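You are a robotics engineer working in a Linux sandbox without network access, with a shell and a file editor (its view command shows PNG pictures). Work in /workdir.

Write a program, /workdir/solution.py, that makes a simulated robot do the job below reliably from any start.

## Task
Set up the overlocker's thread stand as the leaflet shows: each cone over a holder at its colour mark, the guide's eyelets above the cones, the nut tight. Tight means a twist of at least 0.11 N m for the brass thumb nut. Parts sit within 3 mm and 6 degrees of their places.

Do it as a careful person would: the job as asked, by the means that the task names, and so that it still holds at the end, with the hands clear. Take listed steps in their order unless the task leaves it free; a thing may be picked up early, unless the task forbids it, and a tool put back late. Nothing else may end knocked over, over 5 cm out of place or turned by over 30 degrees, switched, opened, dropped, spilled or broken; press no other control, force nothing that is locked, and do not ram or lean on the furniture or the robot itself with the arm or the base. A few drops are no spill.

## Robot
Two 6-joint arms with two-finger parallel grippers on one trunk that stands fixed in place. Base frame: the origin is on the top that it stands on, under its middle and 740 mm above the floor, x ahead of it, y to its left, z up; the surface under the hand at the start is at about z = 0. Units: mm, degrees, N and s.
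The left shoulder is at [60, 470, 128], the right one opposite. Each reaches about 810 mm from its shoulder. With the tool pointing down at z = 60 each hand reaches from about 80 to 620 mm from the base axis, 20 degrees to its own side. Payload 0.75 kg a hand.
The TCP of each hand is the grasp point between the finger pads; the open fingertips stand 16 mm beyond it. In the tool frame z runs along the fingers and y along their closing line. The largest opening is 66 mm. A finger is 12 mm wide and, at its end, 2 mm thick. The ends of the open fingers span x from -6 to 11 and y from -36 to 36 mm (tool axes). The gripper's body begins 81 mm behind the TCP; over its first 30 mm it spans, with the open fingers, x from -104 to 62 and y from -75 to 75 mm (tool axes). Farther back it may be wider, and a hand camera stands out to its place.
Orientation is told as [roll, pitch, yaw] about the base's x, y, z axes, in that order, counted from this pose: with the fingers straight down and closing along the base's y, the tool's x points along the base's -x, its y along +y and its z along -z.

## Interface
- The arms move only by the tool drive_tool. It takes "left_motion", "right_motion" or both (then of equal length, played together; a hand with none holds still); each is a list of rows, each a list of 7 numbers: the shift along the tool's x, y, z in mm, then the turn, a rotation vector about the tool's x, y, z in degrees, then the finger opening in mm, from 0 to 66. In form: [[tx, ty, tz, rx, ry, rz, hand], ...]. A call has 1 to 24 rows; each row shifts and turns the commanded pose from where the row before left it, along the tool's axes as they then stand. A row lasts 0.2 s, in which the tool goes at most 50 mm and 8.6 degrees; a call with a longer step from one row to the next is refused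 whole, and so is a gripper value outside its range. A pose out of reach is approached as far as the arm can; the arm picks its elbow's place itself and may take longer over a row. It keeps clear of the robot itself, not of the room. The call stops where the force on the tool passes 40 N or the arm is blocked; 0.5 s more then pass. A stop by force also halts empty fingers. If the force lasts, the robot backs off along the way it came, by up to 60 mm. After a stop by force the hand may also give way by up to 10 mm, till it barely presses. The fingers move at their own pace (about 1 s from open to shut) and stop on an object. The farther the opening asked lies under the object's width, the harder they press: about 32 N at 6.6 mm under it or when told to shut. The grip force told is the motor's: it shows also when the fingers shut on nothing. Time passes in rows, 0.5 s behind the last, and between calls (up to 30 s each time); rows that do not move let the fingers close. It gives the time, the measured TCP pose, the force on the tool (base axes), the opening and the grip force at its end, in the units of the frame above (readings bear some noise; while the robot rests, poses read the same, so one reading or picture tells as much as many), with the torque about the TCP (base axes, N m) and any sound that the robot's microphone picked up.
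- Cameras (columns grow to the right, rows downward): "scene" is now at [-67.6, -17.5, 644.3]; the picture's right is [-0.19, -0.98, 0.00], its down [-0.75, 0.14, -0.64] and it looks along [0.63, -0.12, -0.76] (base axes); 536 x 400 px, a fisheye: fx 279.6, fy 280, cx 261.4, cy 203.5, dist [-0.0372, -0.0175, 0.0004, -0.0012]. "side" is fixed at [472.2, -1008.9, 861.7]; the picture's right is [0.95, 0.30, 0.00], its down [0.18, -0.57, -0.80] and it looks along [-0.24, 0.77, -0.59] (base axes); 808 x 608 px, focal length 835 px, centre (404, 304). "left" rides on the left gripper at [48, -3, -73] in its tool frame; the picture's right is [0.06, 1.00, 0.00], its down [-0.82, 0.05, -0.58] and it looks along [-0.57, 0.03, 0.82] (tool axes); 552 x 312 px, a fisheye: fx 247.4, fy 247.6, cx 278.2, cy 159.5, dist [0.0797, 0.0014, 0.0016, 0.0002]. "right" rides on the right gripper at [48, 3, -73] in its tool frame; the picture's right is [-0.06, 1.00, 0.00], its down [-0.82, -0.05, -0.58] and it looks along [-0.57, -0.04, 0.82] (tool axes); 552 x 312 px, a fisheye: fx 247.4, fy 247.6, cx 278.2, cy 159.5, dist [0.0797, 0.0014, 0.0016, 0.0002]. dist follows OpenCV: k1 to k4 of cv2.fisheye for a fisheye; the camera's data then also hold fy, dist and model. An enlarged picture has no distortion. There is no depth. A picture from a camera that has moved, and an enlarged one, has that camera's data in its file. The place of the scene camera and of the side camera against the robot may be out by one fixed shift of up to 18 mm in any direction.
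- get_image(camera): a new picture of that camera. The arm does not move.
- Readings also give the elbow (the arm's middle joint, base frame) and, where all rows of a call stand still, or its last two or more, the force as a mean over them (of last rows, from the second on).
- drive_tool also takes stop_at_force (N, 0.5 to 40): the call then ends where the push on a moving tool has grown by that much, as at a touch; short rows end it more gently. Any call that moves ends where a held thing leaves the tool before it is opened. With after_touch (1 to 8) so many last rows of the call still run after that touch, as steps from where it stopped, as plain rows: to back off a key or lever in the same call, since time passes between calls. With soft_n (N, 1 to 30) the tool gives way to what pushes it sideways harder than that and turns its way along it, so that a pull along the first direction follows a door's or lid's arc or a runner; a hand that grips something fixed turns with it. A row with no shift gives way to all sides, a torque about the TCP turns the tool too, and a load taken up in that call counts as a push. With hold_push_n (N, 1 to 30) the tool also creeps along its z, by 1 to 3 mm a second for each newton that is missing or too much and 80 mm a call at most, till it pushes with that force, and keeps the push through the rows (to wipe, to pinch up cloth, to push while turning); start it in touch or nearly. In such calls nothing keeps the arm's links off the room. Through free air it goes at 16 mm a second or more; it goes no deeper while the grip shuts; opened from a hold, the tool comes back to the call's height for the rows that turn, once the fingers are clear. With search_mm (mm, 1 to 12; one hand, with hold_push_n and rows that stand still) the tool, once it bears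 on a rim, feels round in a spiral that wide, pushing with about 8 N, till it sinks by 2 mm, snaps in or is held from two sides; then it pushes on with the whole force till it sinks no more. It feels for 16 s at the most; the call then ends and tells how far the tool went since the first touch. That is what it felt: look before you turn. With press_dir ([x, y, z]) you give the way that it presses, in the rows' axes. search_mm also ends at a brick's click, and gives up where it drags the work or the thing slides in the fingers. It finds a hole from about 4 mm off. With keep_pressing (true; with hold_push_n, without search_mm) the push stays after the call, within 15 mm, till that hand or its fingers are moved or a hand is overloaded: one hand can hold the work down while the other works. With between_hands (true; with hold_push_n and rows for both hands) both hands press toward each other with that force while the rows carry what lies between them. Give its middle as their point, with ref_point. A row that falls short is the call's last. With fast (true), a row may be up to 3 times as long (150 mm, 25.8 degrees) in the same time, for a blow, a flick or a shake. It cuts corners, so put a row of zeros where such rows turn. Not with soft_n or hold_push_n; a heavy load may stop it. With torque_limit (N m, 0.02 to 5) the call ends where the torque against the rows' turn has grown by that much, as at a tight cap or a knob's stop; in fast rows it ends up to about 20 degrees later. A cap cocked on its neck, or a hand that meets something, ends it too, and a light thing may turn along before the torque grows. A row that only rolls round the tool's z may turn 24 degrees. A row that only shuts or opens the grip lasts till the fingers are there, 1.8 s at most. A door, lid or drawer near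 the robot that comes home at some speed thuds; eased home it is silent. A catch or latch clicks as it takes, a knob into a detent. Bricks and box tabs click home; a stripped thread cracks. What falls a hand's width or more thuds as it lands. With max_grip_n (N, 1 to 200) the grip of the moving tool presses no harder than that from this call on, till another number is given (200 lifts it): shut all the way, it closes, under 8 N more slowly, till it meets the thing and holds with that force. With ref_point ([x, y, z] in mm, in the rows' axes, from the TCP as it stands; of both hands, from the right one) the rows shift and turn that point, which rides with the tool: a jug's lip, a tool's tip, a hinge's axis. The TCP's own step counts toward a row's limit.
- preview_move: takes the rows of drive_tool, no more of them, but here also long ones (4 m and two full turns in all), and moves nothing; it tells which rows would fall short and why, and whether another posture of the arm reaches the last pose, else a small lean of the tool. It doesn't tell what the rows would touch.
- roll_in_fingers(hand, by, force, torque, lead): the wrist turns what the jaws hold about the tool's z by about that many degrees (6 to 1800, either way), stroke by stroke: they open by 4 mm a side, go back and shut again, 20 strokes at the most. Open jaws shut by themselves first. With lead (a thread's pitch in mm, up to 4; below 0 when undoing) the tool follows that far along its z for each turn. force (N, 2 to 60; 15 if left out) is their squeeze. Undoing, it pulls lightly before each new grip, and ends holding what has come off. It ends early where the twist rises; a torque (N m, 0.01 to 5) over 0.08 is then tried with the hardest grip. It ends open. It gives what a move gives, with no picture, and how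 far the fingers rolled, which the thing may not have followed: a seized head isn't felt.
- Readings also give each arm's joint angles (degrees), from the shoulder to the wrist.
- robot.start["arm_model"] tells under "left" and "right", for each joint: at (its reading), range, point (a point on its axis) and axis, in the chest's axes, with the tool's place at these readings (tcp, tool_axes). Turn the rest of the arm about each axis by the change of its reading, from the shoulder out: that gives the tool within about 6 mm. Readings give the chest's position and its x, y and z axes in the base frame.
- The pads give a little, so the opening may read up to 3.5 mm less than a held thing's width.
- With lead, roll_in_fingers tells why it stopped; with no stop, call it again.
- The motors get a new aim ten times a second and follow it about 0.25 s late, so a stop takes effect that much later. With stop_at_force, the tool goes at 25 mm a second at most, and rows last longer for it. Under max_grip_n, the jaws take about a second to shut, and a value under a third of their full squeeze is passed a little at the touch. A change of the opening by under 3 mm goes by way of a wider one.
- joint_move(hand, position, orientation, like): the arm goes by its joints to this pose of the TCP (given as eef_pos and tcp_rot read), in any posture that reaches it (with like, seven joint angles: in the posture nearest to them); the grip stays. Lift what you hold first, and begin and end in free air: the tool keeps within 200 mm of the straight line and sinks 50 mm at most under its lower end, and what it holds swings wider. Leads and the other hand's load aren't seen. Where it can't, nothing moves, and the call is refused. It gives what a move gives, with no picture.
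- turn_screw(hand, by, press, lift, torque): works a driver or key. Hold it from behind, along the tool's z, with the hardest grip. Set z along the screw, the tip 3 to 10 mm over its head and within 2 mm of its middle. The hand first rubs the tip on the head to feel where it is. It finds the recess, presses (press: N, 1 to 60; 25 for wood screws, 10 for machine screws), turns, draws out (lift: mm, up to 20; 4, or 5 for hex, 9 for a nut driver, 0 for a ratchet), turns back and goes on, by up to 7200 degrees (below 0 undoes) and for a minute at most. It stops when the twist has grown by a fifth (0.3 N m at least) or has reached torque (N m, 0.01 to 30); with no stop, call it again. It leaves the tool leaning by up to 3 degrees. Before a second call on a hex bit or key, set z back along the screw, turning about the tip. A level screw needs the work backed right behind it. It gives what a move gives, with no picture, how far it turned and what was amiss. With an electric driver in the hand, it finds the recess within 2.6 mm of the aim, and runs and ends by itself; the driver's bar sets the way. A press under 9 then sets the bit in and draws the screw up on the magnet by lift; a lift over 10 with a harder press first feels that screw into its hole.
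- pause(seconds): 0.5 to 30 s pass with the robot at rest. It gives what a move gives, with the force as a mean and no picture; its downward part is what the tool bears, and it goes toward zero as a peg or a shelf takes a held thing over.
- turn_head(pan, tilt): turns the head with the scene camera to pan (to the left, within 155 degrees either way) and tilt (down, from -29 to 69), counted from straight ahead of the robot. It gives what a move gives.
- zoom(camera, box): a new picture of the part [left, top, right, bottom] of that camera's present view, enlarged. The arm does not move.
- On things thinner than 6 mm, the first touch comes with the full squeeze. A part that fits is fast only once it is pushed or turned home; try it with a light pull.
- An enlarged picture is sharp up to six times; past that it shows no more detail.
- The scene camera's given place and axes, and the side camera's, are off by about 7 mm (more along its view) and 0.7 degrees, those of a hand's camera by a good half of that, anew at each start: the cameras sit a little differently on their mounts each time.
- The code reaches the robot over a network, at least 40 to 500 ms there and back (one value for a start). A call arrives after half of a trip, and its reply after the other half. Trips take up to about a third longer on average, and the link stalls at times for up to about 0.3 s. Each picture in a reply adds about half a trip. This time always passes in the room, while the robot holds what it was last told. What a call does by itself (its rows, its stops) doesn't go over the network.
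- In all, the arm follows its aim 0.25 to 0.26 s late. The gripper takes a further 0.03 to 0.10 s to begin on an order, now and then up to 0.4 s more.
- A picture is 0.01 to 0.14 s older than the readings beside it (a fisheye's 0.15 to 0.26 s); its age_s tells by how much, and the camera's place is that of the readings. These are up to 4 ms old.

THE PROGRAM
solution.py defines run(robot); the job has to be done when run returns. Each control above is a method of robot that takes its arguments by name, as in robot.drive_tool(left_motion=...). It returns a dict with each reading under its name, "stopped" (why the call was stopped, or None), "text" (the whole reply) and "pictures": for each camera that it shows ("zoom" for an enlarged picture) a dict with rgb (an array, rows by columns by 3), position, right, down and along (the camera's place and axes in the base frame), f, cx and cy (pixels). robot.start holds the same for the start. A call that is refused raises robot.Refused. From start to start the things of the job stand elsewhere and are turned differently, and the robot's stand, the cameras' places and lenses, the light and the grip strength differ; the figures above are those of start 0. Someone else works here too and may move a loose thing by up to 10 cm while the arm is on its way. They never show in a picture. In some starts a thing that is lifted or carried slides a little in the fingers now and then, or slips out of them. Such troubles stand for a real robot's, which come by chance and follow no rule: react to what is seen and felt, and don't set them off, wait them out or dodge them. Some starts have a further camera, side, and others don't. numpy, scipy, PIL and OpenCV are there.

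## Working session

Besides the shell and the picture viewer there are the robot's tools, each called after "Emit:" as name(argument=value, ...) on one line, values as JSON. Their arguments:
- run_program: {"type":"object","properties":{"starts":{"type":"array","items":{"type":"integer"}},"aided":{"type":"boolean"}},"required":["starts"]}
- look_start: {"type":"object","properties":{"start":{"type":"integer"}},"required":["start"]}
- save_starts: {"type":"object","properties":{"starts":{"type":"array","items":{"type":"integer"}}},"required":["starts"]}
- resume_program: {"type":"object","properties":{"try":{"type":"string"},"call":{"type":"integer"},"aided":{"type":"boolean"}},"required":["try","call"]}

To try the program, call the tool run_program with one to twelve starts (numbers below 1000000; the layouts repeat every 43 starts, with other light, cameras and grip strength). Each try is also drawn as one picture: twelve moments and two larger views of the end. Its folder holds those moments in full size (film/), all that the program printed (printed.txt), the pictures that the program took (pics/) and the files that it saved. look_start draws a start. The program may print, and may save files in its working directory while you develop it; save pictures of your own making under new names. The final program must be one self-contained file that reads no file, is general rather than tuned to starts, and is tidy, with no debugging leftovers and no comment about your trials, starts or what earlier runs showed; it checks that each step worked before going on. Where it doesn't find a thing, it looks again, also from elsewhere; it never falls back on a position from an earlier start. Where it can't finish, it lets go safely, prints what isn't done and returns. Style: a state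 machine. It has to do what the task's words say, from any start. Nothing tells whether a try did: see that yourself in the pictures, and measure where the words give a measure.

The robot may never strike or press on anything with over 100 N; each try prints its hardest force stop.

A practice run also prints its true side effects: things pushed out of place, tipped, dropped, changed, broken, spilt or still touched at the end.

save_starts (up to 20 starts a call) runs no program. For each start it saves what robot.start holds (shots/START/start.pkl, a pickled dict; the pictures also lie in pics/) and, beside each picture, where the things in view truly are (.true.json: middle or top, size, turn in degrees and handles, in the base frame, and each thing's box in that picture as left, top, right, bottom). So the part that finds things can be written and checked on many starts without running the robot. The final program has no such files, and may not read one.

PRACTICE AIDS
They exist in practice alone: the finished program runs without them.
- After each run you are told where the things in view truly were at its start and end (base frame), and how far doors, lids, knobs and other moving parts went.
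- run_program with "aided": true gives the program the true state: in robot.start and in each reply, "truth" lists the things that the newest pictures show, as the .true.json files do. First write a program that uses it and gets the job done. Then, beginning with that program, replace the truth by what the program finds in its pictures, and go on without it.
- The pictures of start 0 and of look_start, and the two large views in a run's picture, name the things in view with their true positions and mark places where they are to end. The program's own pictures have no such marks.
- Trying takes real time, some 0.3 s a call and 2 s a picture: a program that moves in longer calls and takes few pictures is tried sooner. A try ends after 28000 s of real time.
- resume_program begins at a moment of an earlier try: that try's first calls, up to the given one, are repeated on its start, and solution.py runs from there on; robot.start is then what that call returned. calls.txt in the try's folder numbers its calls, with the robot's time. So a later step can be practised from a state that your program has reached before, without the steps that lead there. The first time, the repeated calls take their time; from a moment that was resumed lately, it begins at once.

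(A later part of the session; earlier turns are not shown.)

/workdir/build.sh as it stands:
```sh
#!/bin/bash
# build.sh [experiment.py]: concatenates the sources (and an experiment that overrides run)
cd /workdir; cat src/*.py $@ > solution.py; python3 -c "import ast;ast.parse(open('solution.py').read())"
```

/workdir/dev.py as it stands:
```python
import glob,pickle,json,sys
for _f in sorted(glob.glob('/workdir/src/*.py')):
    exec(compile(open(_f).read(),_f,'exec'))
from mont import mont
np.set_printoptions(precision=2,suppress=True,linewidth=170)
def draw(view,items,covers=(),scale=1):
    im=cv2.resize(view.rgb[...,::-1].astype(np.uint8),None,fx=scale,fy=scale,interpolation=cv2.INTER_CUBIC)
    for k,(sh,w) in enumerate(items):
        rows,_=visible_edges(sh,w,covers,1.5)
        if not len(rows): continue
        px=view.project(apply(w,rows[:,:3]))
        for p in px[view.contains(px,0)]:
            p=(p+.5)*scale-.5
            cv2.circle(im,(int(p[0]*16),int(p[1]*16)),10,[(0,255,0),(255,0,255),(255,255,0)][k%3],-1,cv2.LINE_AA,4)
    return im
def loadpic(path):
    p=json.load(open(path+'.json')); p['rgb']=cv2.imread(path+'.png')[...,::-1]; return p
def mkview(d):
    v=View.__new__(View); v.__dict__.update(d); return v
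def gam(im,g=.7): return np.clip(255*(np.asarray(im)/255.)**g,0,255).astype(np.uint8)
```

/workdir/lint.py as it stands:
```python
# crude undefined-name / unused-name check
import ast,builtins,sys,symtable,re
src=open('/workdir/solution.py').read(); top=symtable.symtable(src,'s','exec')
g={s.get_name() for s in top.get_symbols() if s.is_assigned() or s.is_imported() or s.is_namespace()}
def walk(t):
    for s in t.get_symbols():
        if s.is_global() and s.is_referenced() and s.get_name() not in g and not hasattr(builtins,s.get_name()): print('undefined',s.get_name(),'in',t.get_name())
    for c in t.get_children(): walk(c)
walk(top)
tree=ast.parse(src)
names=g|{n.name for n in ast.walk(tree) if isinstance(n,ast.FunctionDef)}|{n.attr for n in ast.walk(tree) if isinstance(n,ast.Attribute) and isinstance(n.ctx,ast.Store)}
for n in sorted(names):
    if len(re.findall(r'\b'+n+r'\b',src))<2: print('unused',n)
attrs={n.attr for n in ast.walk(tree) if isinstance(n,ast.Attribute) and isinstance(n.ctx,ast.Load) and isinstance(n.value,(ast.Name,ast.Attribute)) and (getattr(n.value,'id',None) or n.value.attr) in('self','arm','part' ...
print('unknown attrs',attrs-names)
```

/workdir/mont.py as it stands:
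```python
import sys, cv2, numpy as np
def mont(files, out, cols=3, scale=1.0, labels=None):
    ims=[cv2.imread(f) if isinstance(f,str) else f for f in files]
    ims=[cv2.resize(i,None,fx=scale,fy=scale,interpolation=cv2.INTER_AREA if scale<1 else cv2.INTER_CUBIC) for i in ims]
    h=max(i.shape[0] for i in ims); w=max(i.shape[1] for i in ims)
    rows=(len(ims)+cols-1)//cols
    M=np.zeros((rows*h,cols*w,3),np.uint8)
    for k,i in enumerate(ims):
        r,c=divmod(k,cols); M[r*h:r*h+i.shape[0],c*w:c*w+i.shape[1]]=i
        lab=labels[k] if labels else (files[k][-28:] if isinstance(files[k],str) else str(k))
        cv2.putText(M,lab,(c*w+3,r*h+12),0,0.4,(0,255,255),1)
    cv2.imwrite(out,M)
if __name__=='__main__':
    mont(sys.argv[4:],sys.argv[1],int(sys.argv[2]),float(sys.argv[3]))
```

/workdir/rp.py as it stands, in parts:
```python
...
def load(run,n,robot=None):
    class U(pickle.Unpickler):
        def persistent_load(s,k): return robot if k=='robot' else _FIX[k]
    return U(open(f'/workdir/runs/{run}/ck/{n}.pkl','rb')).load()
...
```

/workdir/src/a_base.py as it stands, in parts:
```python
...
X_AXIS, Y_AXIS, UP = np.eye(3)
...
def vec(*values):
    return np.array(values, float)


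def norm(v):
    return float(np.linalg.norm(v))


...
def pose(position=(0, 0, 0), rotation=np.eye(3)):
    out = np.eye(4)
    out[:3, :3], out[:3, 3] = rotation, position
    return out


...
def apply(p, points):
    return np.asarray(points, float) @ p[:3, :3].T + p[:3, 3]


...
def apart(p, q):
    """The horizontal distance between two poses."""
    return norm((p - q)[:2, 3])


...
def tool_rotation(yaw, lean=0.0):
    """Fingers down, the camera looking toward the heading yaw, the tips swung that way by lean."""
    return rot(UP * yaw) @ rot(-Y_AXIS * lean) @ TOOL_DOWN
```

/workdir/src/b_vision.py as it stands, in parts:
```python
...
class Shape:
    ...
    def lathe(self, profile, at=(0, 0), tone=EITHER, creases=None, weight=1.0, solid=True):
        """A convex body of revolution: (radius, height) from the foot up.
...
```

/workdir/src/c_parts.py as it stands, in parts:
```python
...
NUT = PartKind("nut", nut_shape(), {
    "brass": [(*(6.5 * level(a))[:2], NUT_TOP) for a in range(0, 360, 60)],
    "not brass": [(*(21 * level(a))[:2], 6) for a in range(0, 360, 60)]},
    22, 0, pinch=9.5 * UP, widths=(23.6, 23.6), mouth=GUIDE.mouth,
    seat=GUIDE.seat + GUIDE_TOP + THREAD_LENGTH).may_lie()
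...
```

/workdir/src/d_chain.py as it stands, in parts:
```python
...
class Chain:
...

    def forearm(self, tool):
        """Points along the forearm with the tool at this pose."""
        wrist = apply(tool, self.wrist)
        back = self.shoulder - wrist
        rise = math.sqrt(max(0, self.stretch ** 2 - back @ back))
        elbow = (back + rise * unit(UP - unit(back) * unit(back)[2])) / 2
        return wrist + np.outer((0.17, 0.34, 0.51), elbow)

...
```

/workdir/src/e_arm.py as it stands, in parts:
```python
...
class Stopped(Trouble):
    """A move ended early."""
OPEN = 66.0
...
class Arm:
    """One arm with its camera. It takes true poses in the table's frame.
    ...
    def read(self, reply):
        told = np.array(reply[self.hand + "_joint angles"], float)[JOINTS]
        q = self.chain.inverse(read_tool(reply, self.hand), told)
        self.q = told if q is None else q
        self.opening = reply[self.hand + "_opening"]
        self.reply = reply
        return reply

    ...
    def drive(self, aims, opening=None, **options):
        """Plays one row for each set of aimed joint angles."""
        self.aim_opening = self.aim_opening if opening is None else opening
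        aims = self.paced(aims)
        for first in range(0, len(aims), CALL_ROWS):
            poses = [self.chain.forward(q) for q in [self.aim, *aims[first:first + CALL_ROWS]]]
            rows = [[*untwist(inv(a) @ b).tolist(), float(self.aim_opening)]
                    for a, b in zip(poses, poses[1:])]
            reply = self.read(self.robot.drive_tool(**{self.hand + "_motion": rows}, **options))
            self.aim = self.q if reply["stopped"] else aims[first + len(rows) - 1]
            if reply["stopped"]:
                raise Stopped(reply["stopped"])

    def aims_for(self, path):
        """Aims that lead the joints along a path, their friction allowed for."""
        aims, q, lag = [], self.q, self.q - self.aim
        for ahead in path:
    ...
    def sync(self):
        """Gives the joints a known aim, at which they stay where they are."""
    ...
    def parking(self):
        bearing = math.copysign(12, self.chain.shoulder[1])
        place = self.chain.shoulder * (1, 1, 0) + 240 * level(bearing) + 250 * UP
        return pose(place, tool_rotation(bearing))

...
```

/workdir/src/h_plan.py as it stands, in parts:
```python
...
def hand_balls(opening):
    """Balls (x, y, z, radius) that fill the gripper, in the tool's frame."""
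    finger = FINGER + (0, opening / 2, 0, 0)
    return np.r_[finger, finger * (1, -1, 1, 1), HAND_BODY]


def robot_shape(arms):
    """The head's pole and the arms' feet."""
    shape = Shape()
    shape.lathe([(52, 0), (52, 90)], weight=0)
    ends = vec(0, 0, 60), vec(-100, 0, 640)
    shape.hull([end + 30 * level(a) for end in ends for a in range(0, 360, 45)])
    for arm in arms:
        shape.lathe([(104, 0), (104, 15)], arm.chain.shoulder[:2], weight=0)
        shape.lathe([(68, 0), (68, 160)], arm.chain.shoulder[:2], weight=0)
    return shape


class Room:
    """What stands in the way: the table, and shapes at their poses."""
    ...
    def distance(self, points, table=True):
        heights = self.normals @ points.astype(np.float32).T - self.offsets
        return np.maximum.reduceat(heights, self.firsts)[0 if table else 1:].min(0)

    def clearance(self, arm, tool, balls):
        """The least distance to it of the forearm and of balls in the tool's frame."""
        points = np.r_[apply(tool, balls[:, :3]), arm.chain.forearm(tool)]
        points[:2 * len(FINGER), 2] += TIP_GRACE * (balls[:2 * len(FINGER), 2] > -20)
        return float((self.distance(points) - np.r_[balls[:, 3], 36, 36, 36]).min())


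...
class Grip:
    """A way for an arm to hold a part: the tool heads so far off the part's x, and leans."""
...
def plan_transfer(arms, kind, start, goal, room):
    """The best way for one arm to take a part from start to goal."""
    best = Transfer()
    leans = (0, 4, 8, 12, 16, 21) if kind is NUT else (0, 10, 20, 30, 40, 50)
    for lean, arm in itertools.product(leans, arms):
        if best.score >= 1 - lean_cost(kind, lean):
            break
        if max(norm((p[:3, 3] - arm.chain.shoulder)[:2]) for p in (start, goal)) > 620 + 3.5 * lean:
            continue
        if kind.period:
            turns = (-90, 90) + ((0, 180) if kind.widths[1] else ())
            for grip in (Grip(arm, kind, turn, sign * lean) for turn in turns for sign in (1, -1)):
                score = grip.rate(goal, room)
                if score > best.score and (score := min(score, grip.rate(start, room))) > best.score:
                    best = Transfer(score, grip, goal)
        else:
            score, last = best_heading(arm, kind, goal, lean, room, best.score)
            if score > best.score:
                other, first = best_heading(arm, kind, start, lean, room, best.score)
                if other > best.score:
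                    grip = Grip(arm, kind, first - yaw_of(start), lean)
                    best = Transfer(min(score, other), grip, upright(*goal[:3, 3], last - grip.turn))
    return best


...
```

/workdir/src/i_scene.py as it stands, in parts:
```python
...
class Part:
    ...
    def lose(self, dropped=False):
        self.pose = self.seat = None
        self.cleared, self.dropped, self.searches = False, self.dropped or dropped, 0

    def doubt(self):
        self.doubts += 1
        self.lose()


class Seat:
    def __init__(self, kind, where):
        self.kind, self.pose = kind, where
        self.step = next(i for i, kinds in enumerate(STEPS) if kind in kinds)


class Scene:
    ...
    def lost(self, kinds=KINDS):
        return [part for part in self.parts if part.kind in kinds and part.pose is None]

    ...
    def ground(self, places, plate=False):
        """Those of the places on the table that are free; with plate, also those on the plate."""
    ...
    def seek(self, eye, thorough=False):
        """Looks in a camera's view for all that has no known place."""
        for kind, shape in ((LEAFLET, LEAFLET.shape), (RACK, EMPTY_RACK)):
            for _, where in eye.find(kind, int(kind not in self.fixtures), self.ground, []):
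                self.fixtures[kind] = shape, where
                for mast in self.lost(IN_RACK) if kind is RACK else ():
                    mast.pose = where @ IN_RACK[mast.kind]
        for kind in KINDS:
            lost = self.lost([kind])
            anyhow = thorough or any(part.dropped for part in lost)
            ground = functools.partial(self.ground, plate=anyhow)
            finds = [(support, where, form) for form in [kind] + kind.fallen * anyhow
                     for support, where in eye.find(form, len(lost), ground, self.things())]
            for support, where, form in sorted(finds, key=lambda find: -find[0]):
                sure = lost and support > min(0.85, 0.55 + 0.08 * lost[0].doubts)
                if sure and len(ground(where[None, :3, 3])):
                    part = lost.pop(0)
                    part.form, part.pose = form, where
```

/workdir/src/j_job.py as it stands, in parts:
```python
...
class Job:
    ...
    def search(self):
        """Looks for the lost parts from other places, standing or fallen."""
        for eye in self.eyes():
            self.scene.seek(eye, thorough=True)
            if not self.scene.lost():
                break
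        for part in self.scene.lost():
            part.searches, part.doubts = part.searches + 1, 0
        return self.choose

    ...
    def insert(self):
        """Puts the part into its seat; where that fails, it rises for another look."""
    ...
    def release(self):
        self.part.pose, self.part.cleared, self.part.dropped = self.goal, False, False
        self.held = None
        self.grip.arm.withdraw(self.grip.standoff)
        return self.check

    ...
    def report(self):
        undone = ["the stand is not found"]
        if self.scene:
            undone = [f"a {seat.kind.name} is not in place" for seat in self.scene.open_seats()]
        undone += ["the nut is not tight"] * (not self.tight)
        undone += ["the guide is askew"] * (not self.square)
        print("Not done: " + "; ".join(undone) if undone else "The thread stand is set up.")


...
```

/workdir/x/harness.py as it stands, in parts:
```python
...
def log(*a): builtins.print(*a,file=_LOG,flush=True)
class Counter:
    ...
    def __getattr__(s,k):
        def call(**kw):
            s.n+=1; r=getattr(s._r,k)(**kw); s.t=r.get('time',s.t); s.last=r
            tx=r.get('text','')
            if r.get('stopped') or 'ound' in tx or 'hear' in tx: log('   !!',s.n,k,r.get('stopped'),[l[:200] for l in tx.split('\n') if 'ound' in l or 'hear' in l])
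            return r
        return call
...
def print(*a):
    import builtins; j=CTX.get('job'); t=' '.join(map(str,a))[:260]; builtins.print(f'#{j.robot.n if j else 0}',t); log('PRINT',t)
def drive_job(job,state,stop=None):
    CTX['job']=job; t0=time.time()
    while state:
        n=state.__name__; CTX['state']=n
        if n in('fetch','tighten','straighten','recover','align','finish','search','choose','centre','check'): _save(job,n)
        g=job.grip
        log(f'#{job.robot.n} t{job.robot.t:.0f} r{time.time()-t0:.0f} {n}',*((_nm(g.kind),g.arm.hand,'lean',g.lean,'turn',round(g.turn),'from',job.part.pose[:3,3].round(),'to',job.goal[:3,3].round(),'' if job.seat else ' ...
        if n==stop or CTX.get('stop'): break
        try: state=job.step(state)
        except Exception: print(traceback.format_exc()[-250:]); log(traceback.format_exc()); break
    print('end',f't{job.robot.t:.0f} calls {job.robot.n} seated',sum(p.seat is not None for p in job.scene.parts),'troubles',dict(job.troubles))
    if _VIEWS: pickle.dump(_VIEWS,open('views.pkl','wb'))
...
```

```bash
cd /workdir; cat > t41.py <<'EOF'
from dev import *
import re,collections
class R: pass
r=R(); r.start=pickle.load(open('shots/0/start.pkl','rb')); arms=[Arm(r,h) for h in('left','right')]; a=arms[1]
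D=pickle.load(open('runs/029_start0/self.pkl','rb'))+pickle.load(open('runs/029_start1/self.pkl','rb'))
print(collections.Counter(re.sub(r'[-\d.]+','',t)[:110] for _,_,t in D).most_common(8))
room=Room([(robot_shape(arms),np.eye(4))])
S=[]
for t,q,tx in D:
    bad='row 3' in tx or ', 3' in tx.split('(')[0] or '3' in tx.split('(')[0]
    if bad and 'body' not in tx: continue
    S.append((t,q,bad,room.clearance(a,t,hand_balls(OPEN)),tx))
print(len(S),sum(s[2] for s in S))
pickle.dump(S,open('S.pkl','wb'))
for near in (0,1):
  print('pole' if near else 'base')
  for lo,hi in zip([-200,0,6,12,20,30,40,50,70],[0,6,12,20,30,40,50,70,500]):
    x=[s for s in S if lo<=s[3]<hi and (s[0][1,3]>-225)==near]; print(lo,hi,len(x),sum(s[2] for s in x))
for t,q,bad,c,tx in S:
    if bad and c>8: 
        o=t[:3,3]-a.chain.shoulder; print(t[:3,3].round(),round(norm(o[:2])),q.round(),round(c),tx[29:130])
EOF
python3 t41.py | head -90
```

```text
[('every row is in reach', 930), ("right hand would fall short: row  (row : the arm would meet the robot's body; short by  mm and  degrees; no cl", 187), ('right hand would fall short: row ,  (row : the arm is stretched; short by  mm and  degrees; another posture of', 40), ('right hand would fall short: row , ,  (row : the arm is stretched; short by  mm and  degrees; no clear posture', 30), ('right hand would fall short: row , ,  (row : the arm is stretched; short by  mm and  degrees; another posture ', 19), ('right hand would fall short: row  (row : the arm is stretched; short by  mm and  degrees; another posture of t', 10), ('right hand would fall short: row ,  (row : the arm is stretched; short by  mm and  degrees; no clear posture r', 5), ('right hand would fall short: row ,  (row : joint  at its end ( is at the shoulder); short by  mm and  degrees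;', 5)]
1170 188
base
-200 0 139 100
0 6 39 12
6 12 55 16
12 20 59 7
20 30 80 2
30 40 68 0
40 50 82 0
50 70 103 0
70 500 187 0
pole
-200 0 81 51
0 6 14 0
6 12 18 0
12 20 21 0
20 30 27 0
30 40 22 0
40 50 21 0
50 70 48 0
70 500 106 0
[  83. -306.   24.] 165 [ 82. -21. 155.  -0.  47. -84.] 14 row 3 (row 3: the arm would meet the robot's body; short by 4.0 mm and 0.0 degrees; no clear posture 
[ 214. -436.   38.] 157 [ 12. -26. 154.   0.  52.  66.] 9 row 3 (row 3: the arm would meet the robot's body; short by 14.0 mm and 0.0 degrees; no clear posture
[ 185. -369.   20.] 161 [ 39. -21. 156.   0.  46.  76.] 9 row 3 (row 3: the arm would meet the robot's body; short by 22.0 mm and 0.0 degrees; no clear posture
[ 195. -403.   41.] 150 [ 57.  -2. 144. -24.  73. 157.] 17 row 3 (row 3: the arm would meet the robot's body; short by 15.0 mm and 0.0 degrees; no clear posture
[ 174. -355.   28.] 162 [ 45. -23. 155.  -0.  48. -77.] 10 row 3 (row 3: the arm would meet the robot's body; short by 21.0 mm and 0.0 degrees; no clear posture
[  27. -337.   67.] 137 [104. -36. 154.   0.  62.  43.] 11 row 3 (row 3: the arm would meet the robot's body; short by 13.0 mm and 0.0 degrees; no clear posture
[ 162. -450.   80.] 104 [ 24.  -7. 141.  -7.  89.  -7.] 9 row 3 (row 3: the arm would meet the robot's body; short by 38.0 mm and 0.0 degrees; no clear posture
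[ 136. -345.   34.] 146 [ 59. -28. 157.  -0.  51. -48.] 12 row 3 (row 3: the arm would meet the robot's body; short by 14.0 mm and 0.0 degrees; no clear posture
[ -10. -310.   19.] 174 [114. -18. 153.   0.  45.  62.] 12 row 3 (row 3: the arm would meet the robot's body; short by 9.0 mm and 0.0 degrees; no clear posture 
[ 221. -471.   49.] 161 [-41.  -4. 148.  33.  73.  28.] 27 row 3 (row 3: the arm would meet the robot's body; short by 10.0 mm and 0.0 degrees; no clear posture
[  31. -301.   24.] 171 [100. -20. 153.   0.  46.  69.] 17 row 3 (row 3: the arm would meet the robot's body; short by 9.0 mm and 0.0 degrees; no clear posture 
[  16. -321.   20.] 155 [107. -23. 157.  -0.  46. -54.] 11 row 3 (row 3: the arm would meet the robot's body; short by 27.0 mm and 0.0 degrees; no clear posture
[  -1. -341.   42.] 142 [115. -31. 156.  -0.  55. -37.] 20 row 3 (row 3: the arm would meet the robot's body; short by 17.0 mm and 0.0 degrees; no clear posture
[ 173. -343.   21.] 170 [ 48. -20. 154.   0.  46.  74.] 14 row 3 (row 3: the arm would meet the robot's body; short by 10.0 mm and 0.0 degrees; no clear posture
[ 204. -524.   17.] 154 [-18. -21. 156.  -2.  46. -47.] 10 row 3 (row 3: the arm would meet the robot's body; short by 23.0 mm and 0.0 degrees; no clear posture
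[ 217. -520.   18.] 165 [-18. -20. 155.  -0.  45. -86.] 11 row 3 (row 3: the arm would meet the robot's body; short by 15.0 mm and 0.0 degrees; no clear posture
[ 222. -495.   60.] 164 [ -9. -28. 151.   0.  57. 104.] 13 row 3 (row 3: the arm would meet the robot's body; short by 6.0 mm and 0.0 degrees; no clear posture 
[ 203. -469.   46.] 143 [ -0. -31. 155.   1.  56.  40.] 18 row 3 (row 3: the arm would meet the robot's body; short by 20.0 mm and 0.0 degrees; no clear posture
```

```bash
cd /workdir; cat > t42.py <<'EOF'
from dev import *
from scipy.optimize import differential_evolution as de
S=[s for s in pickle.load(open('S.pkl','rb')) if s[0][1,3]<-225]
T=np.array([s[0] for s in S]); bad=np.array([s[2] for s in S]); sh=vec(60,-470,128)
B=hand_balls(OPEN); P=np.einsum('nij,bj->nbi',T[:,:3,:3],B[:,:3])+T[:,None,:3,3]-sh*(1,1,0)
rad=np.linalg.norm(P[...,:2],axis=-1); z=P[...,2]
def auc(c):
    ths=np.sort(c); err=[(np.sum(bad&(c>t))*3+np.sum(~bad&(c<=t)),t) for t in ths]; return min(err)
def c1(x):
    z0,z1=x[:2]; dz=np.maximum(0,np.maximum(z0-z,z-z1)); return (np.hypot(rad,dz)-B[:,3]*x[2]).min(1)
r=de(lambda x:auc(c1(x))[0],[(0,200),(60,260),(0,1.5)],maxiter=15,seed=1,polish=False); c=c1(r.x); e,t=auc(c); print(r.x,e,t,'maxbad',c[bad].max(),'ok below',np.sum(~bad&(c<c[bad].max())))
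def c2(x):
    z0,z1=x[:2]; out=[]
    for cx,cz,R in (x[2:5],x[5:8]):
        p=T[:,:3,:3]@vec(cx,0,cz)+T[:,:3,3]-sh*(1,1,0); dz=np.maximum(0,np.maximum(z0-p[:,2],p[:,2]-z1)); out.append(np.hypot(np.linalg.norm(p[:,:2],axis=1),dz)-R)
    return np.min(out,0)
r=de(lambda x:auc(c2(x))[0],[(0,200),(60,260),(-90,60),(-200,0),(0,0.1),(-90,60),(-200,0),(-50,50)],maxiter=25,popsize=8,seed=1,polish=False); c=c2(r.x); e,t=auc(c); print(r.x,e,t,'maxbad',c[bad].max(),'ok below',np.sum(~bad&(c<c[bad].max())))
EOF
time python3 t42.py
```

```text
[40.04 60.62  1.5 ] 45 100.21548670894012 maxbad 103.30852574382845 ok below 47
[  84.57   60.61    8.23 -197.77    0.06  -19.35 -108.03   22.93] 18 173.06407783303928 maxbad 183.4440720938266 ok below 49
real	0m26.604s
user	0m26.670s
sys	0m0.075s
```

```bash
cd /workdir; cat >> t42.py <<'EOF'
print('--')
def c3(x):
    p=T[:,:3,:3]@vec(x[1],0,x[2])+T[:,:3,3]-sh*(1,1,0); return np.linalg.norm(p-x[0]*UP,axis=1)
r=de(lambda x:auc(c3(x))[0],[(0,200),(-60,60),(-220,0)],maxiter=25,popsize=12,seed=1,polish=False); c=c3(r.x); e,t=auc(c); print(r.x,e,t,'maxbad',np.sort(c[bad])[-6:],'ok',np.sort(c[~bad])[:10], np.sum(~bad&(c<c[bad].max())))
for x in ([70,-20,-110],[60,-20,-120],[50,-20,-120],[70,-25,-130]):
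    c=c3(x); print(x,auc(c),np.sort(c[bad])[-6:],np.sum(~bad&(c<c[bad].max())))
for s,cc in zip(S,c3(r.x)):
    if s[2] and cc>t-4: print(s[0][:3,3].round(),s[1].round(),round(cc),round(s[3]),s[4][75:115])
EOF
sed -i 's/^r=de(lambda x:auc(c[12](x)).*//' t42.py; python3 t42.py
```

```text
--
[ 15.65 -19.65 -64.1 ] 13 196.72274111504083 maxbad [194.48 195.31 196.43 196.5  196.72 203.01] ok [186.17 187.54 188.29 189.37 189.9  192.32 192.42 192.56 193.84 195.76] 30
[70, -20, -110] (np.int64(24), np.float64(192.1337137000126)) [191.61 191.85 192.13 193.97 197.83 204.72] 60
[60, -20, -120] (np.int64(25), np.float64(204.31084020377887)) [202.5  202.95 204.11 204.31 210.53 217.81] 66
[50, -20, -120] (np.int64(27), np.float64(211.37035893229222)) [210.35 210.63 210.69 211.37 217.29 222.29] 61
[70, -25, -130] (np.int64(26), np.float64(206.29733037840745)) [204.53 205.08 205.79 206.3  211.28 224.68] 88
[  95. -352.   88.] [ 74. -43. 152.   0.  70.  41.] 194 7 ody; short by 18.0 mm and 0.0 degrees; n
[  79. -282.   52.] [ 50. -37. 167.  52.  43. -98.] 195 -3 ody; short by 3.0 mm and 0.0 degrees; no
[ 153. -360.   82.] [ 50. -36. 151.  -0.  66. -87.] 196 2 ody; short by 13.0 mm and 0.0 degrees; n
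[ 165. -544.   93.] [-35. -41. 151.  -0.  71. -83.] 194 -2 ody; short by 25.0 mm and 0.0 degrees; n
[ -10. -310.   19.] [114. -18. 153.   0.  45.  62.] 196 12 ody; short by 9.0 mm and 0.0 degrees; no
[ 205. -458.   71.] [  5. -34. 152.  -0.  63. -63.] 197 0 ody; short by 11.0 mm and 0.0 degrees; n
[  31. -301.   24.] [100. -20. 153.   0.  46.  69.] 194 17 ody; short by 9.0 mm and 0.0 degrees; no
[ 222. -495.   60.] [ -9. -28. 151.   0.  57. 104.] 194 13 ody; short by 6.0 mm and 0.0 degrees; no
[ 210. -509.   80.] [-15. -33. 149.  -0.  64. -87.] 203 4 ody; short by 6.0 mm and 0.0 degrees; no
```

```bash
cd /workdir; python3 - <<'EOF'
def edit(p,*pairs):
    s=open(p).read()
    for a,b in pairs:
        assert s.count(a)==1,(p,a,s.count(a)); s=s.replace(a,b)
    open(p,'w').write(s)
open('ed.py','w').write('''def edit(p,*pairs):
    p='/workdir/'+p; s=open(p).read()
    for a,b in pairs:
        assert s.count(a)==1,(p,a,s.count(a)); s=s.replace(a,b)
    open(p,'w').write(s)
''')
edit('src/d_chain.py',('''    def forearm(self, tool):''','''    def self_clearance(self, tool):
        """How much nearer to the arm's own foot the robot lets the hand come."""
        return norm(apply(tool, (-20, 0, -64)) - (*self.shoulder[:2], 15)) - 200

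    def forearm(self, tool):'''))
edit('src/h_plan.py',('''        return float((self.distance(points) - np.r_[balls[:, 3], 36, 36, 36]).min())''',
'''        gaps = self.distance(points) - np.r_[balls[:, 3], 36, 36, 36]
        return min(float(gaps.min()), arm.chain.self_clearance(tool))'''),
("shape.lathe([(68, 0), (68, 160)]","shape.lathe([(76, 0), (76, 160)]"),
('''    leans = (0, 4, 8, 12, 16, 21) if kind is NUT else (0, 10, 20, 30, 40, 50)
    for lean, arm in itertools.product(leans, arms):''','''    leans = (0, 4, 8, 12, 16, 21) if kind is NUT else (0, 10, 20, 30, 40, 50)
    for lean, sign, arm in itertools.product(leans, (1, -1), arms):'''),
('''        if max(norm((p[:3, 3] - arm.chain.shoulder)[:2]) for p in (start, goal)) > 620 + 3.5 * lean:
            continue
''','''        radii = [apart(end, pose(arm.chain.shoulder)) for end in (start, goal)]
        if max(radii) > 620 + 3.5 * lean or sign < 0 and not (lean and (kind.period or min(radii) < 230)):
            continue
        lean *= sign
'''),
('''            for grip in (Grip(arm, kind, turn, sign * lean) for turn in turns for sign in (1, -1)):''',
'''            for grip in (Grip(arm, kind, turn, lean) for turn in turns):'''))
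edit('src/e_arm.py',('''            if reply["stopped"]:
                raise Stopped(reply["stopped"])
''','''            if reply["stopped"]:
                raise Stopped(reply["stopped"])
            if "out of reach" in reply["text"]:
                self.sync()
                raise Stopped(f"the {self.hand} arm falls short")
'''))
edit('src/i_scene.py',('''        self.cleared, self.dropped, self.searches = False, self.dropped or dropped, 0
''','''        self.cleared, self.dropped = False, self.dropped or dropped
'''),('''    def doubt(self):
        self.doubts += 1
        self.lose()
''','''    def doubt(self):
        self.doubts += 1
        self.lose()

    def put(self, where):
        self.pose, self.cleared, self.dropped, self.doubts, self.searches = where, False, False, 0, 0

    def least_support(self):
        """How well a find must fit to be taken for this part."""
        return 0.76 - 0.15 * min(self.searches, 1) + 0.05 * self.doubts
'''),('''                sure = lost and support > min(0.85, 0.55 + 0.08 * lost[0].doubts)
                if sure and len(ground(where[None, :3, 3])):''','''                if lost and support > lost[0].least_support() and len(ground(where[None, :3, 3])):'''))
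edit('src/j_job.py',('''            part.searches, part.doubts = part.searches + 1, 0
''','''            part.searches += 1
'''),('''        self.part.pose, self.part.cleared, self.part.dropped = self.goal, False, False
''','''        self.part.put(self.goal)
'''),('f"a {seat.kind.name} is not in place"','f"no {seat.kind.name} in its seat"'))
edit('x/harness.py',("if n==stop or CTX.get('stop'): break","if n==stop or CTX.get('stop') or time.time()-t0>CTX.get('limit',2500) or sum(job.troubles.values())>CTX.get('most',9): break"),
("if r.get('stopped') or 'ound' in tx or 'hear' in tx: log('   !!',s.n,k,r.get('stopped'),[l[:200] for l in tx.split('\\n') if 'ound' in l or 'hear' in l])",
 "o=[l[:200] for l in tx.split('\\n') if 'ound' in l or 'hear' in l or 'reach' in l]\n            if r.get('stopped') or o: log('   !!',s.n,k,r.get('stopped'),o)"))
EOF
grep -h "scene finds" runs/027_start[46]/log.txt | awk -F'#' '$2+0<60' | cut -c1-200; python3 - <<'EOF'
import sys; sys.path.insert(0,'/workdir')
from dev import *
class R: pass
r=R(); r.start=pickle.load(open('shots/0/start.pkl','rb')); arms=[Arm(r,h) for h in('left','right')]; a=arms[1]
room=Room([(robot_shape(arms),np.eye(4))]); S=pickle.load(open('S.pkl','rb'))
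c=np.array([room.clearance(a,s[0],hand_balls(OPEN)) for s in S]); bad=np.array([s[2] for s in S]); print(np.sort(c[bad])[-5:],np.sum(~bad&(c<0)),np.sum(~bad&(c<12)))
print(room.clearance(a,pose((187,-469.5,103),tool_rotation(43)),hand_balls(OPEN)),room.clearance(a,a.parking(),hand_balls(OPEN)))
EOF
time python3 t30.py $(seq 0 29)
```

```text
   scene finds#10 LEAFLET [(1.0, 566.0, -84.0, 0.0, 1)]
   scene finds#11 RACK [(0.86, 436.0, 208.0, 0.0, 0)]
   scene finds#15 HOLDER [(1.0, 312.0, 225.0, 0.0, 30), (1.0, 140.0, 42.0, 0.0, 11), (0.99, 243.0, 179.0, 0.0, 29), (0.99, 172.0, 268.0, 0.0, 47)]
   scene finds#16 cyellow [(0.99, 398.0, -495.0, 0.0, -47)]
   scene finds#17 cteal [(1.0, 79.0, -272.0, 0.0, -63)]
   scene finds#18 cblack [(1.0, 185.0, -390.0, 0.0, -57)]
   scene finds#19 cred [(1.0, 253.0, -307.0, 0.0, -43)]
   scene finds#20 GUIDE [(0.95, 479.0, -125.0, 0.0, -16)]
   scene finds#21 NUT [(0.93, 410.0, 108.0, 0.0, 12)]
   scene finds#10 LEAFLET [(1.0, 425.0, 51.0, 0.0, -6)]
   scene finds#11 RACK [(0.87, 330.0, 242.0, 0.0, 0)]
   scene finds#15 HOLDER [(1.0, 207.0, 195.0, 0.0, 35), (0.99, 101.0, 200.0, 0.0, 50), (0.99, -9.0, 231.0, 0.0, 73), (0.98, 137.0, 308.0, 0.0, 56)]
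   scene finds#16 cyellow [(0.99, 421.0, -432.0, 0.0, -39)]
   scene finds#17 cteal [(1.0, 77.0, -245.0, 0.0, -60)]
   scene finds#18 cblack [(1.0, 187.0, -467.0, 0.0, -60)]
   scene finds#19 cred [(0.99, 195.0, -306.0, 0.0, -47)]
   scene finds#20 GUIDE [(0.85, 364.0, -98.0, 0.0, 4)]
   scene finds#21 NUT [(0.89, 338.0, 128.0, 0.0, 17)]
[-5.09 -4.22 -3.33 -3.28 -0.39] 95 204
5.0714874267578125 148.40304565429688
0 [355.   0.] r20:0.89 l10:0.91 l0:1.00 l0:1.00 | r30:0.85 r10:0.95 r0:1.00 r0:1.00 | l10:0.85 l20:0.83 r20:0.79 ->l-8:0.18[120. 250.] 17s
1 [355.   0.] l30:0.83 l10:0.91 l0:1.00 l0:1.00 | r30:0.85 r10:0.95 r0:1.00 r0:1.00 | l10:0.85 l20:0.83 r20:0.74 l16:0.57 1s
2 [ 355. -100.] r30:0.85 r30:0.78 l10:0.94 l0:1.00 | r10:0.95 r0:1.00 r0:1.00 r0:1.00 | l30:0.13>l0:0.91[170. -25.] l40:0.74 r0:0.74 ->l4:0.89[170. -50.] 2s
3 [205. -50.] r30:0.85 l10:0.93 l10:0.95 l-30:0.74 | r10:0.95 r0:1.00 r0:0.96 r0:1.00 | l10:0.85 l10:0.90 r0:0.96 l12:0.42>l0:0.92[295.   0.] 1s
4 [ 355. -100.] r0:1.00 r30:0.78 l10:0.94 l0:1.00 | r10:0.95 r0:1.00 r0:0.96 r0:1.00 | l30:0.13>l0:0.91[170. -25.] l40:0.74 r0:0.95 ->l0:0.96[170. -50.] 2s
5 [355.  50.] l10:0.92 l0:0.96 l0:1.00 l0:1.00 | r40:0.77 r30:0.85 r10:0.95 r0:1.00 | l0:0.93 l10:0.88 l30:0.72 l8:0.74 1s
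6 [255. -50.] l30:0.82 l10:0.93 l0:1.00 l0:1.00 | r10:0.95 r0:1.00 r-10:0.92 r0:1.00 | l20:0.81 l20:0.84 r0:0.95 l16:0.60 1s
7 [355.  50.] l10:0.92 l0:0.96 l0:1.00 l0:1.00 | r40:0.77 r30:0.85 r10:0.95 r0:1.00 | l0:0.93 l10:0.88 l20:0.76 l8:0.81 0s
8 [305. -50.] r0:1.00 l20:0.86 l0:1.00 l0:1.00 | r20:0.90 r0:1.00 r0:0.96 r0:1.00 | l20:0.75 l20:0.84 r0:0.94 l21:0.52 1s
9 [ 305. -100.] r20:0.84 r20:0.84 l10:0.95 l0:1.00 | r0:1.00 r0:1.00 r0:0.98 r0:1.00 | l20:0.39>l0:0.90[120. -25.] l30:0.77 r0:0.93 r16:0.52 1s
10 [255.   0.] l20:0.88 l0:0.98 l0:1.00 l10:0.95 | r30:0.85 r10:0.95 r0:1.00 r0:1.00 | l0:0.92 l10:0.89 r10:0.88 l8:0.79 1s
11 [355.   0.] l30:0.83 l10:0.91 l0:1.00 l0:1.00 | r30:0.85 r10:0.95 r0:1.00 r0:1.00 | l10:0.85 l20:0.83 r20:0.80 l16:0.60 1s
12 [ 355. -150.] r10:0.93 r20:0.90 l20:0.86 l10:0.95 | r0:1.00 r0:1.00 r0:0.96 r0:1.00 | ->l10:0.89[170. -75.] l50:0.66 r0:0.92 ->l12:0.66[ 170. -100.] 2s
13 [ 355. -150.] r0:0.98 r10:0.91 r10:0.88 l10:0.95 | r0:1.00 r0:0.94 r0:1.00 r0:1.00 | ->l10:0.89[170. -75.] l50:0.66 r0:0.93 r16:0.15>l16:0.53[ 170. -125.] 7s
14 [355.   0.] l30:0.83 l10:0.91 l0:1.00 l0:0.96 | r30:0.85 r10:0.95 r0:1.00 r0:1.00 | l10:0.85 l20:0.83 r20:0.80 l16:0.61 1s
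15 [355.   0.] l30:0.83 l10:0.91 l0:1.00 l0:1.00 | r30:0.85 r10:0.95 r0:1.00 r0:1.00 | l10:0.85 l20:0.83 l20:0.76 l16:0.51 1s
16 [355. 100.] l0:1.00 l0:0.96 l-10:0.95 l0:0.92 | r50:0.32>r30:0.85[145. 150.] l0:0.98 r20:0.90 r0:1.00 | l0:0.94 l0:0.94 l30:0.70 l0:0.95 1s
17 [355. -50.] r40:0.68 l20:0.86 l0:1.00 l0:1.00 | r20:0.90 r0:1.00 r0:0.96 r0:1.00 | l20:0.42>l0:0.91[170.  25.] l30:0.78 r20:0.76 l21:0.08>l0:0.81[170.   0.] 1s
18 [355. -50.] r0:0.96 l20:0.86 l0:1.00 l0:0.94 | r20:0.90 r0:1.00 r0:1.00 r0:1.00 | l20:0.42>l0:0.91[170.  25.] l30:0.78 r10:0.88 l21:0.08>l0:0.81[170.   0.] 1s
19 [355.  50.] l10:0.92 l0:0.96 l-10:0.95 l10:0.93 | r40:0.77 l20:0.90 r10:0.95 r0:1.00 | l0:0.93 l10:0.88 r30:0.73 l8:0.81 1s
20 [305. -50.] l30:0.72 l20:0.86 l0:1.00 l-10:0.95 | r20:0.90 r0:0.98 r0:1.00 r0:1.00 | l20:0.75 l20:0.84 r0:0.95 l21:0.49>l0:0.88[120. -50.] 2s
21 [255. -50.] r30:0.83 l10:0.93 l0:1.00 l0:1.00 | r10:0.95 r0:1.00 r0:1.00 r0:1.00 | l20:0.80 l20:0.84 r0:0.95 l16:0.60 1s
22 [355. -50.] r30:0.85 l20:0.86 l0:1.00 l20:0.90 | r20:0.90 r0:1.00 r0:1.00 r0:1.00 | l20:0.42>l0:0.91[170.  25.] l30:0.78 r10:0.87 l21:0.08>l0:0.81[170.   0.] 1s
23 [355. -50.] r0:0.98 l20:0.82 l0:1.00 l0:1.00 | r20:0.90 r0:1.00 r0:1.00 r0:1.00 | l20:0.42>l0:0.91[170.  25.] l30:0.78 r20:0.79 l21:0.08>l16:0.56[170. -25.] 4s
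24 [ 355. -100.] r10:0.92 r30:0.78 l10:0.94 l0:1.00 | r10:0.95 r0:1.00 r0:1.00 r0:1.00 | l30:0.13>l0:0.91[170. -25.] l40:0.74 r0:0.90 ->l4:0.89[170. -50.] 1s
25 [305.  50.] l10:0.95 l0:0.96 l0:1.00 l-10:0.95 | r40:0.78 r20:0.90 r0:1.00 r0:1.00 | l0:0.93 l0:0.93 l20:0.80 l4:0.90 1s
26 [255.   0.] l20:0.88 l0:0.98 l0:1.00 l0:1.00 | r30:0.85 r10:0.95 r0:1.00 r0:1.00 | l0:0.92 l10:0.89 r10:0.89 l8:0.82 1s
27 [355.   0.] l30:0.83 l10:0.91 l0:1.00 l-20:0.88 | r30:0.83 r10:0.95 r0:1.00 r0:1.00 | l10:0.85 l20:0.83 r20:0.79 l16:0.55 1s
28 [355.   0.] l30:0.83 l10:0.91 l0:0.98 l-30:0.77 | r30:0.85 l10:0.95 r0:1.00 r0:1.00 | l10:0.85 l20:0.83 r-10:0.02>r0:0.84[170. -75.] l16:0.60 3s
29 [355. -50.] r20:0.88 l20:0.86 l0:1.00 l0:1.00 | r20:0.90 r0:1.00 r0:1.00 r0:1.00 | l20:0.42>l0:0.91[170.  25.] l30:0.78 r10:0.88 l21:0.08>l0:0.81[170.   0.] 2s
real	1m0.786s
user	1m0.650s
sys	0m0.151s
```

```bash
cd /workdir; sed -i 's/(\*self.shoulder\[:2\], 15)) - 200/(*self.shoulder[:2], 15)) - 205/' src/d_chain.py; python3 t30.py 3 6 28 27; ./build.sh; python3 lint.py; ./build.sh x/harness.py
```

```text
3 [205. -50.] r30:0.85 l10:0.93 l10:0.95 l-40:0.69 | r10:0.95 r0:1.00 r0:0.96 r0:1.00 | l10:0.85 l10:0.90 r0:0.96 l12:0.42>l0:0.92[295.   0.] 1s
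6 [255. -50.] l30:0.82 l10:0.93 l0:1.00 l-10:0.95 | r10:0.95 r0:1.00 r-20:0.90 r0:1.00 | l20:0.81 l20:0.84 r0:0.95 l16:0.60 1s
28 [355.   0.] l30:0.83 l10:0.91 l0:0.98 l-30:0.77 | r30:0.85 l10:0.95 r0:1.00 r0:1.00 | l10:0.85 l20:0.83 r-10:0.02>r0:0.84[170. -75.] l16:0.60 4s
27 [355.   0.] l30:0.83 l10:0.91 l0:1.00 l-30:0.77 | r30:0.83 r10:0.95 r0:1.00 r0:1.00 | l10:0.85 l20:0.83 r20:0.79 l16:0.55 1s
unknown attrs set()
```

Emit:
run_program(starts=[6,28,13,16])

```text
start 6: the program ran to its end; ended at 890 s after 561 calls; force stops 0; side effects: none; picture: runs/030_start6/film.png
truly, at the start (base frame, mm): white cone holder middle [110.0, 209.0, 20.0], turned -65.0 degrees; white cone holder middle [0.0, 239.0, 20.0], turned 159.0 degrees; white cone holder middle [216.0, 203.0, 20.0], turned -127.0 degrees; white cone holder middle [146.0, 316.0, 20.0], turned 58.0 degrees; yellow thread cone middle [427.0, -424.0, 55.0], turned -1.0 degrees; teal thread cone middle [84.0, -236.0, 55.0], turned 97.0 degrees; black thread cone middle [193.0, -458.0, 55.0], turned -98.0 degrees; red thread cone middle [202.0, -297.0, 55.0], turned -25.0 degrees; silver lower mast middle [340.0, 285.0, 59.0], turned -90.0 degrees; black upper mast middle [340.0, 215.0, 53.0], turned -90.0 degrees; grey thread guide middle [343.0, -92.0, 7.0], turned -86.0 degrees; brass thumb nut middle [346.0, 136.0, 6.0], turned -57.0 degrees; leaflet middle [528.0, 48.0, 133.0], turned -96.0 degrees
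truly, at the end (base frame, mm): white cone holder middle [195.0, -89.0, 36.0], turned -79.0 degrees; white cone holder middle [195.0, -11.0, 36.0], turned -169.0 degrees; white cone holder middle [195.0, -167.0, 36.0], turned -132.0 degrees; white cone holder middle [195.0, 67.0, 36.0], turned 48.0 degrees; yellow thread cone middle [195.0, 67.0, 71.0], turned 68.0 degrees; teal thread cone middle [195.0, -11.0, 71.0], turned 85.0 degrees; black thread cone middle [194.0, -89.0, 71.0], turned -28.0 degrees; red thread cone middle [188.0, -363.0, 24.0], turned 1.0 degrees; silver lower mast middle [340.0, 285.0, 59.0], turned -90.0 degrees; black upper mast middle [340.0, 215.0, 53.0], turned -90.0 degrees; grey thread guide middle [343.0, -92.0, 7.0], turned -86.0 degrees; brass thumb nut middle [346.0, 136.0, 6.0], turned -57.0 degrees
#103 fetch: the holder is not where it was
#377 carry: stopped in row 10 (right hand): the held thing left the tool; the commanded pose is now the measured one
#394 choose: no red cone is within reach
#405 choose: no red cone is within reach
#416 choose: no red cone is within reach
#427 choose: no red cone is within reach
#438 choose: no red cone is within reach
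#541 choose: no red cone is within reach
#551 choose: no red cone is within reach
#561 choose: no red cone is within reach
#561 end t884 calls 561 seated 7 troubles {'fetch': 1, 'carry': 1, 'choose': 8}

start 28: the program ran to its end; ended at 1182 s after 719 calls; force stops 0; side effects: none; picture: runs/030_start28/film.png
truly, at the start (base frame, mm): white cone holder middle [192.0, 236.0, 20.0], turned 7.0 degrees; white cone holder middle [199.0, 407.0, 20.0], turned 46.0 degrees; white cone holder middle [363.0, 242.0, 20.0], turned 127.0 degrees; white cone holder middle [329.0, 340.0, 20.0], turned 73.0 degrees; yellow thread cone middle [287.0, -352.0, 55.0], turned 102.0 degrees; teal thread cone middle [105.0, -82.0, 55.0], turned 86.0 degrees; black thread cone middle [66.0, -292.0, 55.0], turned -49.0 degrees; red thread cone middle [338.0, -271.0, 55.0], turned 2.0 degrees; silver lower mast middle [440.0, 335.0, 59.0], turned -90.0 degrees; black upper mast middle [440.0, 265.0, 53.0], turned -90.0 degrees; grey thread guide middle [449.0, -56.0, 7.0], turned 107.0 degrees; brass thumb nut middle [476.0, 145.0, 6.0], turned -111.0 degrees; leaflet middle [657.0, -49.0, 133.0], turned -89.0 degrees
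truly, at the end (base frame, mm): white cone holder middle [295.0, -118.0, 36.0], turned -1.0 degrees; white cone holder middle [295.0, 117.0, 36.0], turned 85.0 degrees; white cone holder middle [295.0, -39.0, 36.0], turned 131.0 degrees; white cone holder middle [295.0, 39.0, 36.0], turned 51.0 degrees; yellow thread cone middle [296.0, 115.0, 71.0], turned 144.0 degrees; teal thread cone middle [295.0, 39.0, 71.0], turned 112.0 degrees; black thread cone middle [295.0, -40.0, 71.0], turned -75.0 degrees; red thread cone middle [294.0, -116.0, 71.0], turned 24.0 degrees; silver lower mast middle [355.0, 0.0, 71.0], turned -92.0 degrees; black upper mast middle [355.0, 0.0, 155.0], turned -93.0 degrees; grey thread guide middle [325.0, 0.0, 183.0], turned -90.0 degrees; brass thumb nut middle [355.0, 0.0, 196.0], turned -162.0 degrees
#63 fetch: the holder is not where it was
#719 The thread stand is set up.
#719 end t1182 calls 719 seated 12 troubles {'fetch': 1}

start 13: the program ran to its end; ended at 1187 s after 746 calls; force stops 0; side effects: none; picture: runs/030_start13/film.png
truly, at the start (base frame, mm): white cone holder middle [120.0, 9.0, 20.0], turned 93.0 degrees; white cone holder middle [190.0, 108.0, 20.0], turned -2.0 degrees; white cone holder middle [355.0, 37.0, 20.0], turned -22.0 degrees; white cone holder middle [269.0, 202.0, 20.0], turned -115.0 degrees; yellow thread cone middle [434.0, -452.0, 55.0], turned -49.0 degrees; teal thread cone middle [167.0, -271.0, 55.0], turned 170.0 degrees; black thread cone middle [215.0, -308.0, 55.0], turned -48.0 degrees; red thread cone middle [343.0, -368.0, 55.0], turned 96.0 degrees; silver lower mast middle [440.0, 185.0, 59.0], turned -90.0 degrees; black upper mast middle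 [440.0, 115.0, 53.0], turned -90.0 degrees; grey thread guide middle [460.0, -180.0, 7.0], turned -86.0 degrees; brass thumb nut middle [474.0, -5.0, 6.0], turned -127.0 degrees; leaflet middle [634.0, -160.0, 133.0], turned -86.0 degrees
truly, at the end (base frame, mm): white cone holder middle [296.0, -267.0, 36.0], turned 79.0 degrees; white cone holder middle [295.0, -189.0, 36.0], turned -21.0 degrees; white cone holder middle [294.0, -33.0, 36.0], turned -50.0 degrees; white cone holder middle [295.0, -111.0, 36.0], turned -132.0 degrees; yellow thread cone middle [295.0, -32.0, 71.0], turned 12.0 degrees; teal thread cone middle [295.0, -110.0, 71.0], turned 138.0 degrees; black thread cone middle [294.0, -190.0, 71.0], turned -48.0 degrees; red thread cone middle [295.0, -268.0, 71.0], turned 129.0 degrees; silver lower mast middle [355.0, -150.0, 71.0], turned -90.0 degrees; black upper mast middle [355.0, -150.0, 155.0], turned -93.0 degrees; grey thread guide middle [325.0, -150.0, 183.0], turned -89.0 degrees; brass thumb nut middle [355.0, -150.0, 196.0], turned 161.0 degrees
#299 fetch: stopped in row 6 (right hand): the held thing left the tool; the commanded pose is now the measured one
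#746 The thread stand is set up.
#746 end t1187 calls 746 seated 12 troubles {'fetch': 1}

start 16: the program ran to its end; ended at 1239 s after 690 calls; force stops 0; side effects: none; picture: runs/030_start16/film.png
truly, at the start (base frame, mm): white cone holder middle [188.0, 221.0, 20.0], turned -80.0 degrees; white cone holder middle [118.0, 307.0, 20.0], turned -60.0 degrees; white cone holder middle [269.0, 369.0, 20.0], turned 90.0 degrees; white cone holder middle [348.0, 422.0, 20.0], turned 134.0 degrees; yellow thread cone middle [320.0, -315.0, 55.0], turned -18.0 degrees; teal thread cone middle [143.0, -56.0, 55.0], turned 166.0 degrees; black thread cone middle [174.0, -290.0, 55.0], turned -81.0 degrees; red thread cone middle [409.0, -192.0, 55.0], turned -88.0 degrees; silver lower mast middle [440.0, 435.0, 59.0], turned -90.0 degrees; black upper mast middle [440.0, 365.0, 53.0], turned -90.0 degrees; grey thread guide middle [466.0, -11.0, 7.0], turned -80.0 degrees; brass thumb nut middle [436.0, 174.0, 6.0], turned 116.0 degrees
truly, at the end (base frame, mm): white cone holder middle [295.0, -18.0, 36.0], turned -84.0 degrees; white cone holder middle [295.0, 61.0, 36.0], turned -86.0 degrees; white cone holder middle [295.0, 139.0, 36.0], turned 61.0 degrees; white cone holder middle [295.0, 217.0, 36.0], turned 24.0 degrees; yellow thread cone middle [295.0, 217.0, 71.0], turned 60.0 degrees; teal thread cone middle [295.0, 139.0, 71.0], turned -167.0 degrees; black thread cone middle [294.0, 61.0, 71.0], turned -69.0 degrees; red thread cone middle [295.0, -18.0, 71.0], turned -58.0 degrees; silver lower mast middle [355.0, 100.0, 71.0], turned -89.0 degrees; black upper mast middle [355.0, 100.0, 155.0], turned -86.0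 degrees; grey thread guide middle [325.0, 100.0, 183.0], turned -90.0 degrees; brass thumb nut middle [355.0, 100.0, 196.0], turned 68.0 degrees
#690 The thread stand is set up.
#690 end t1239 calls 690 seated 12 troubles {}
```

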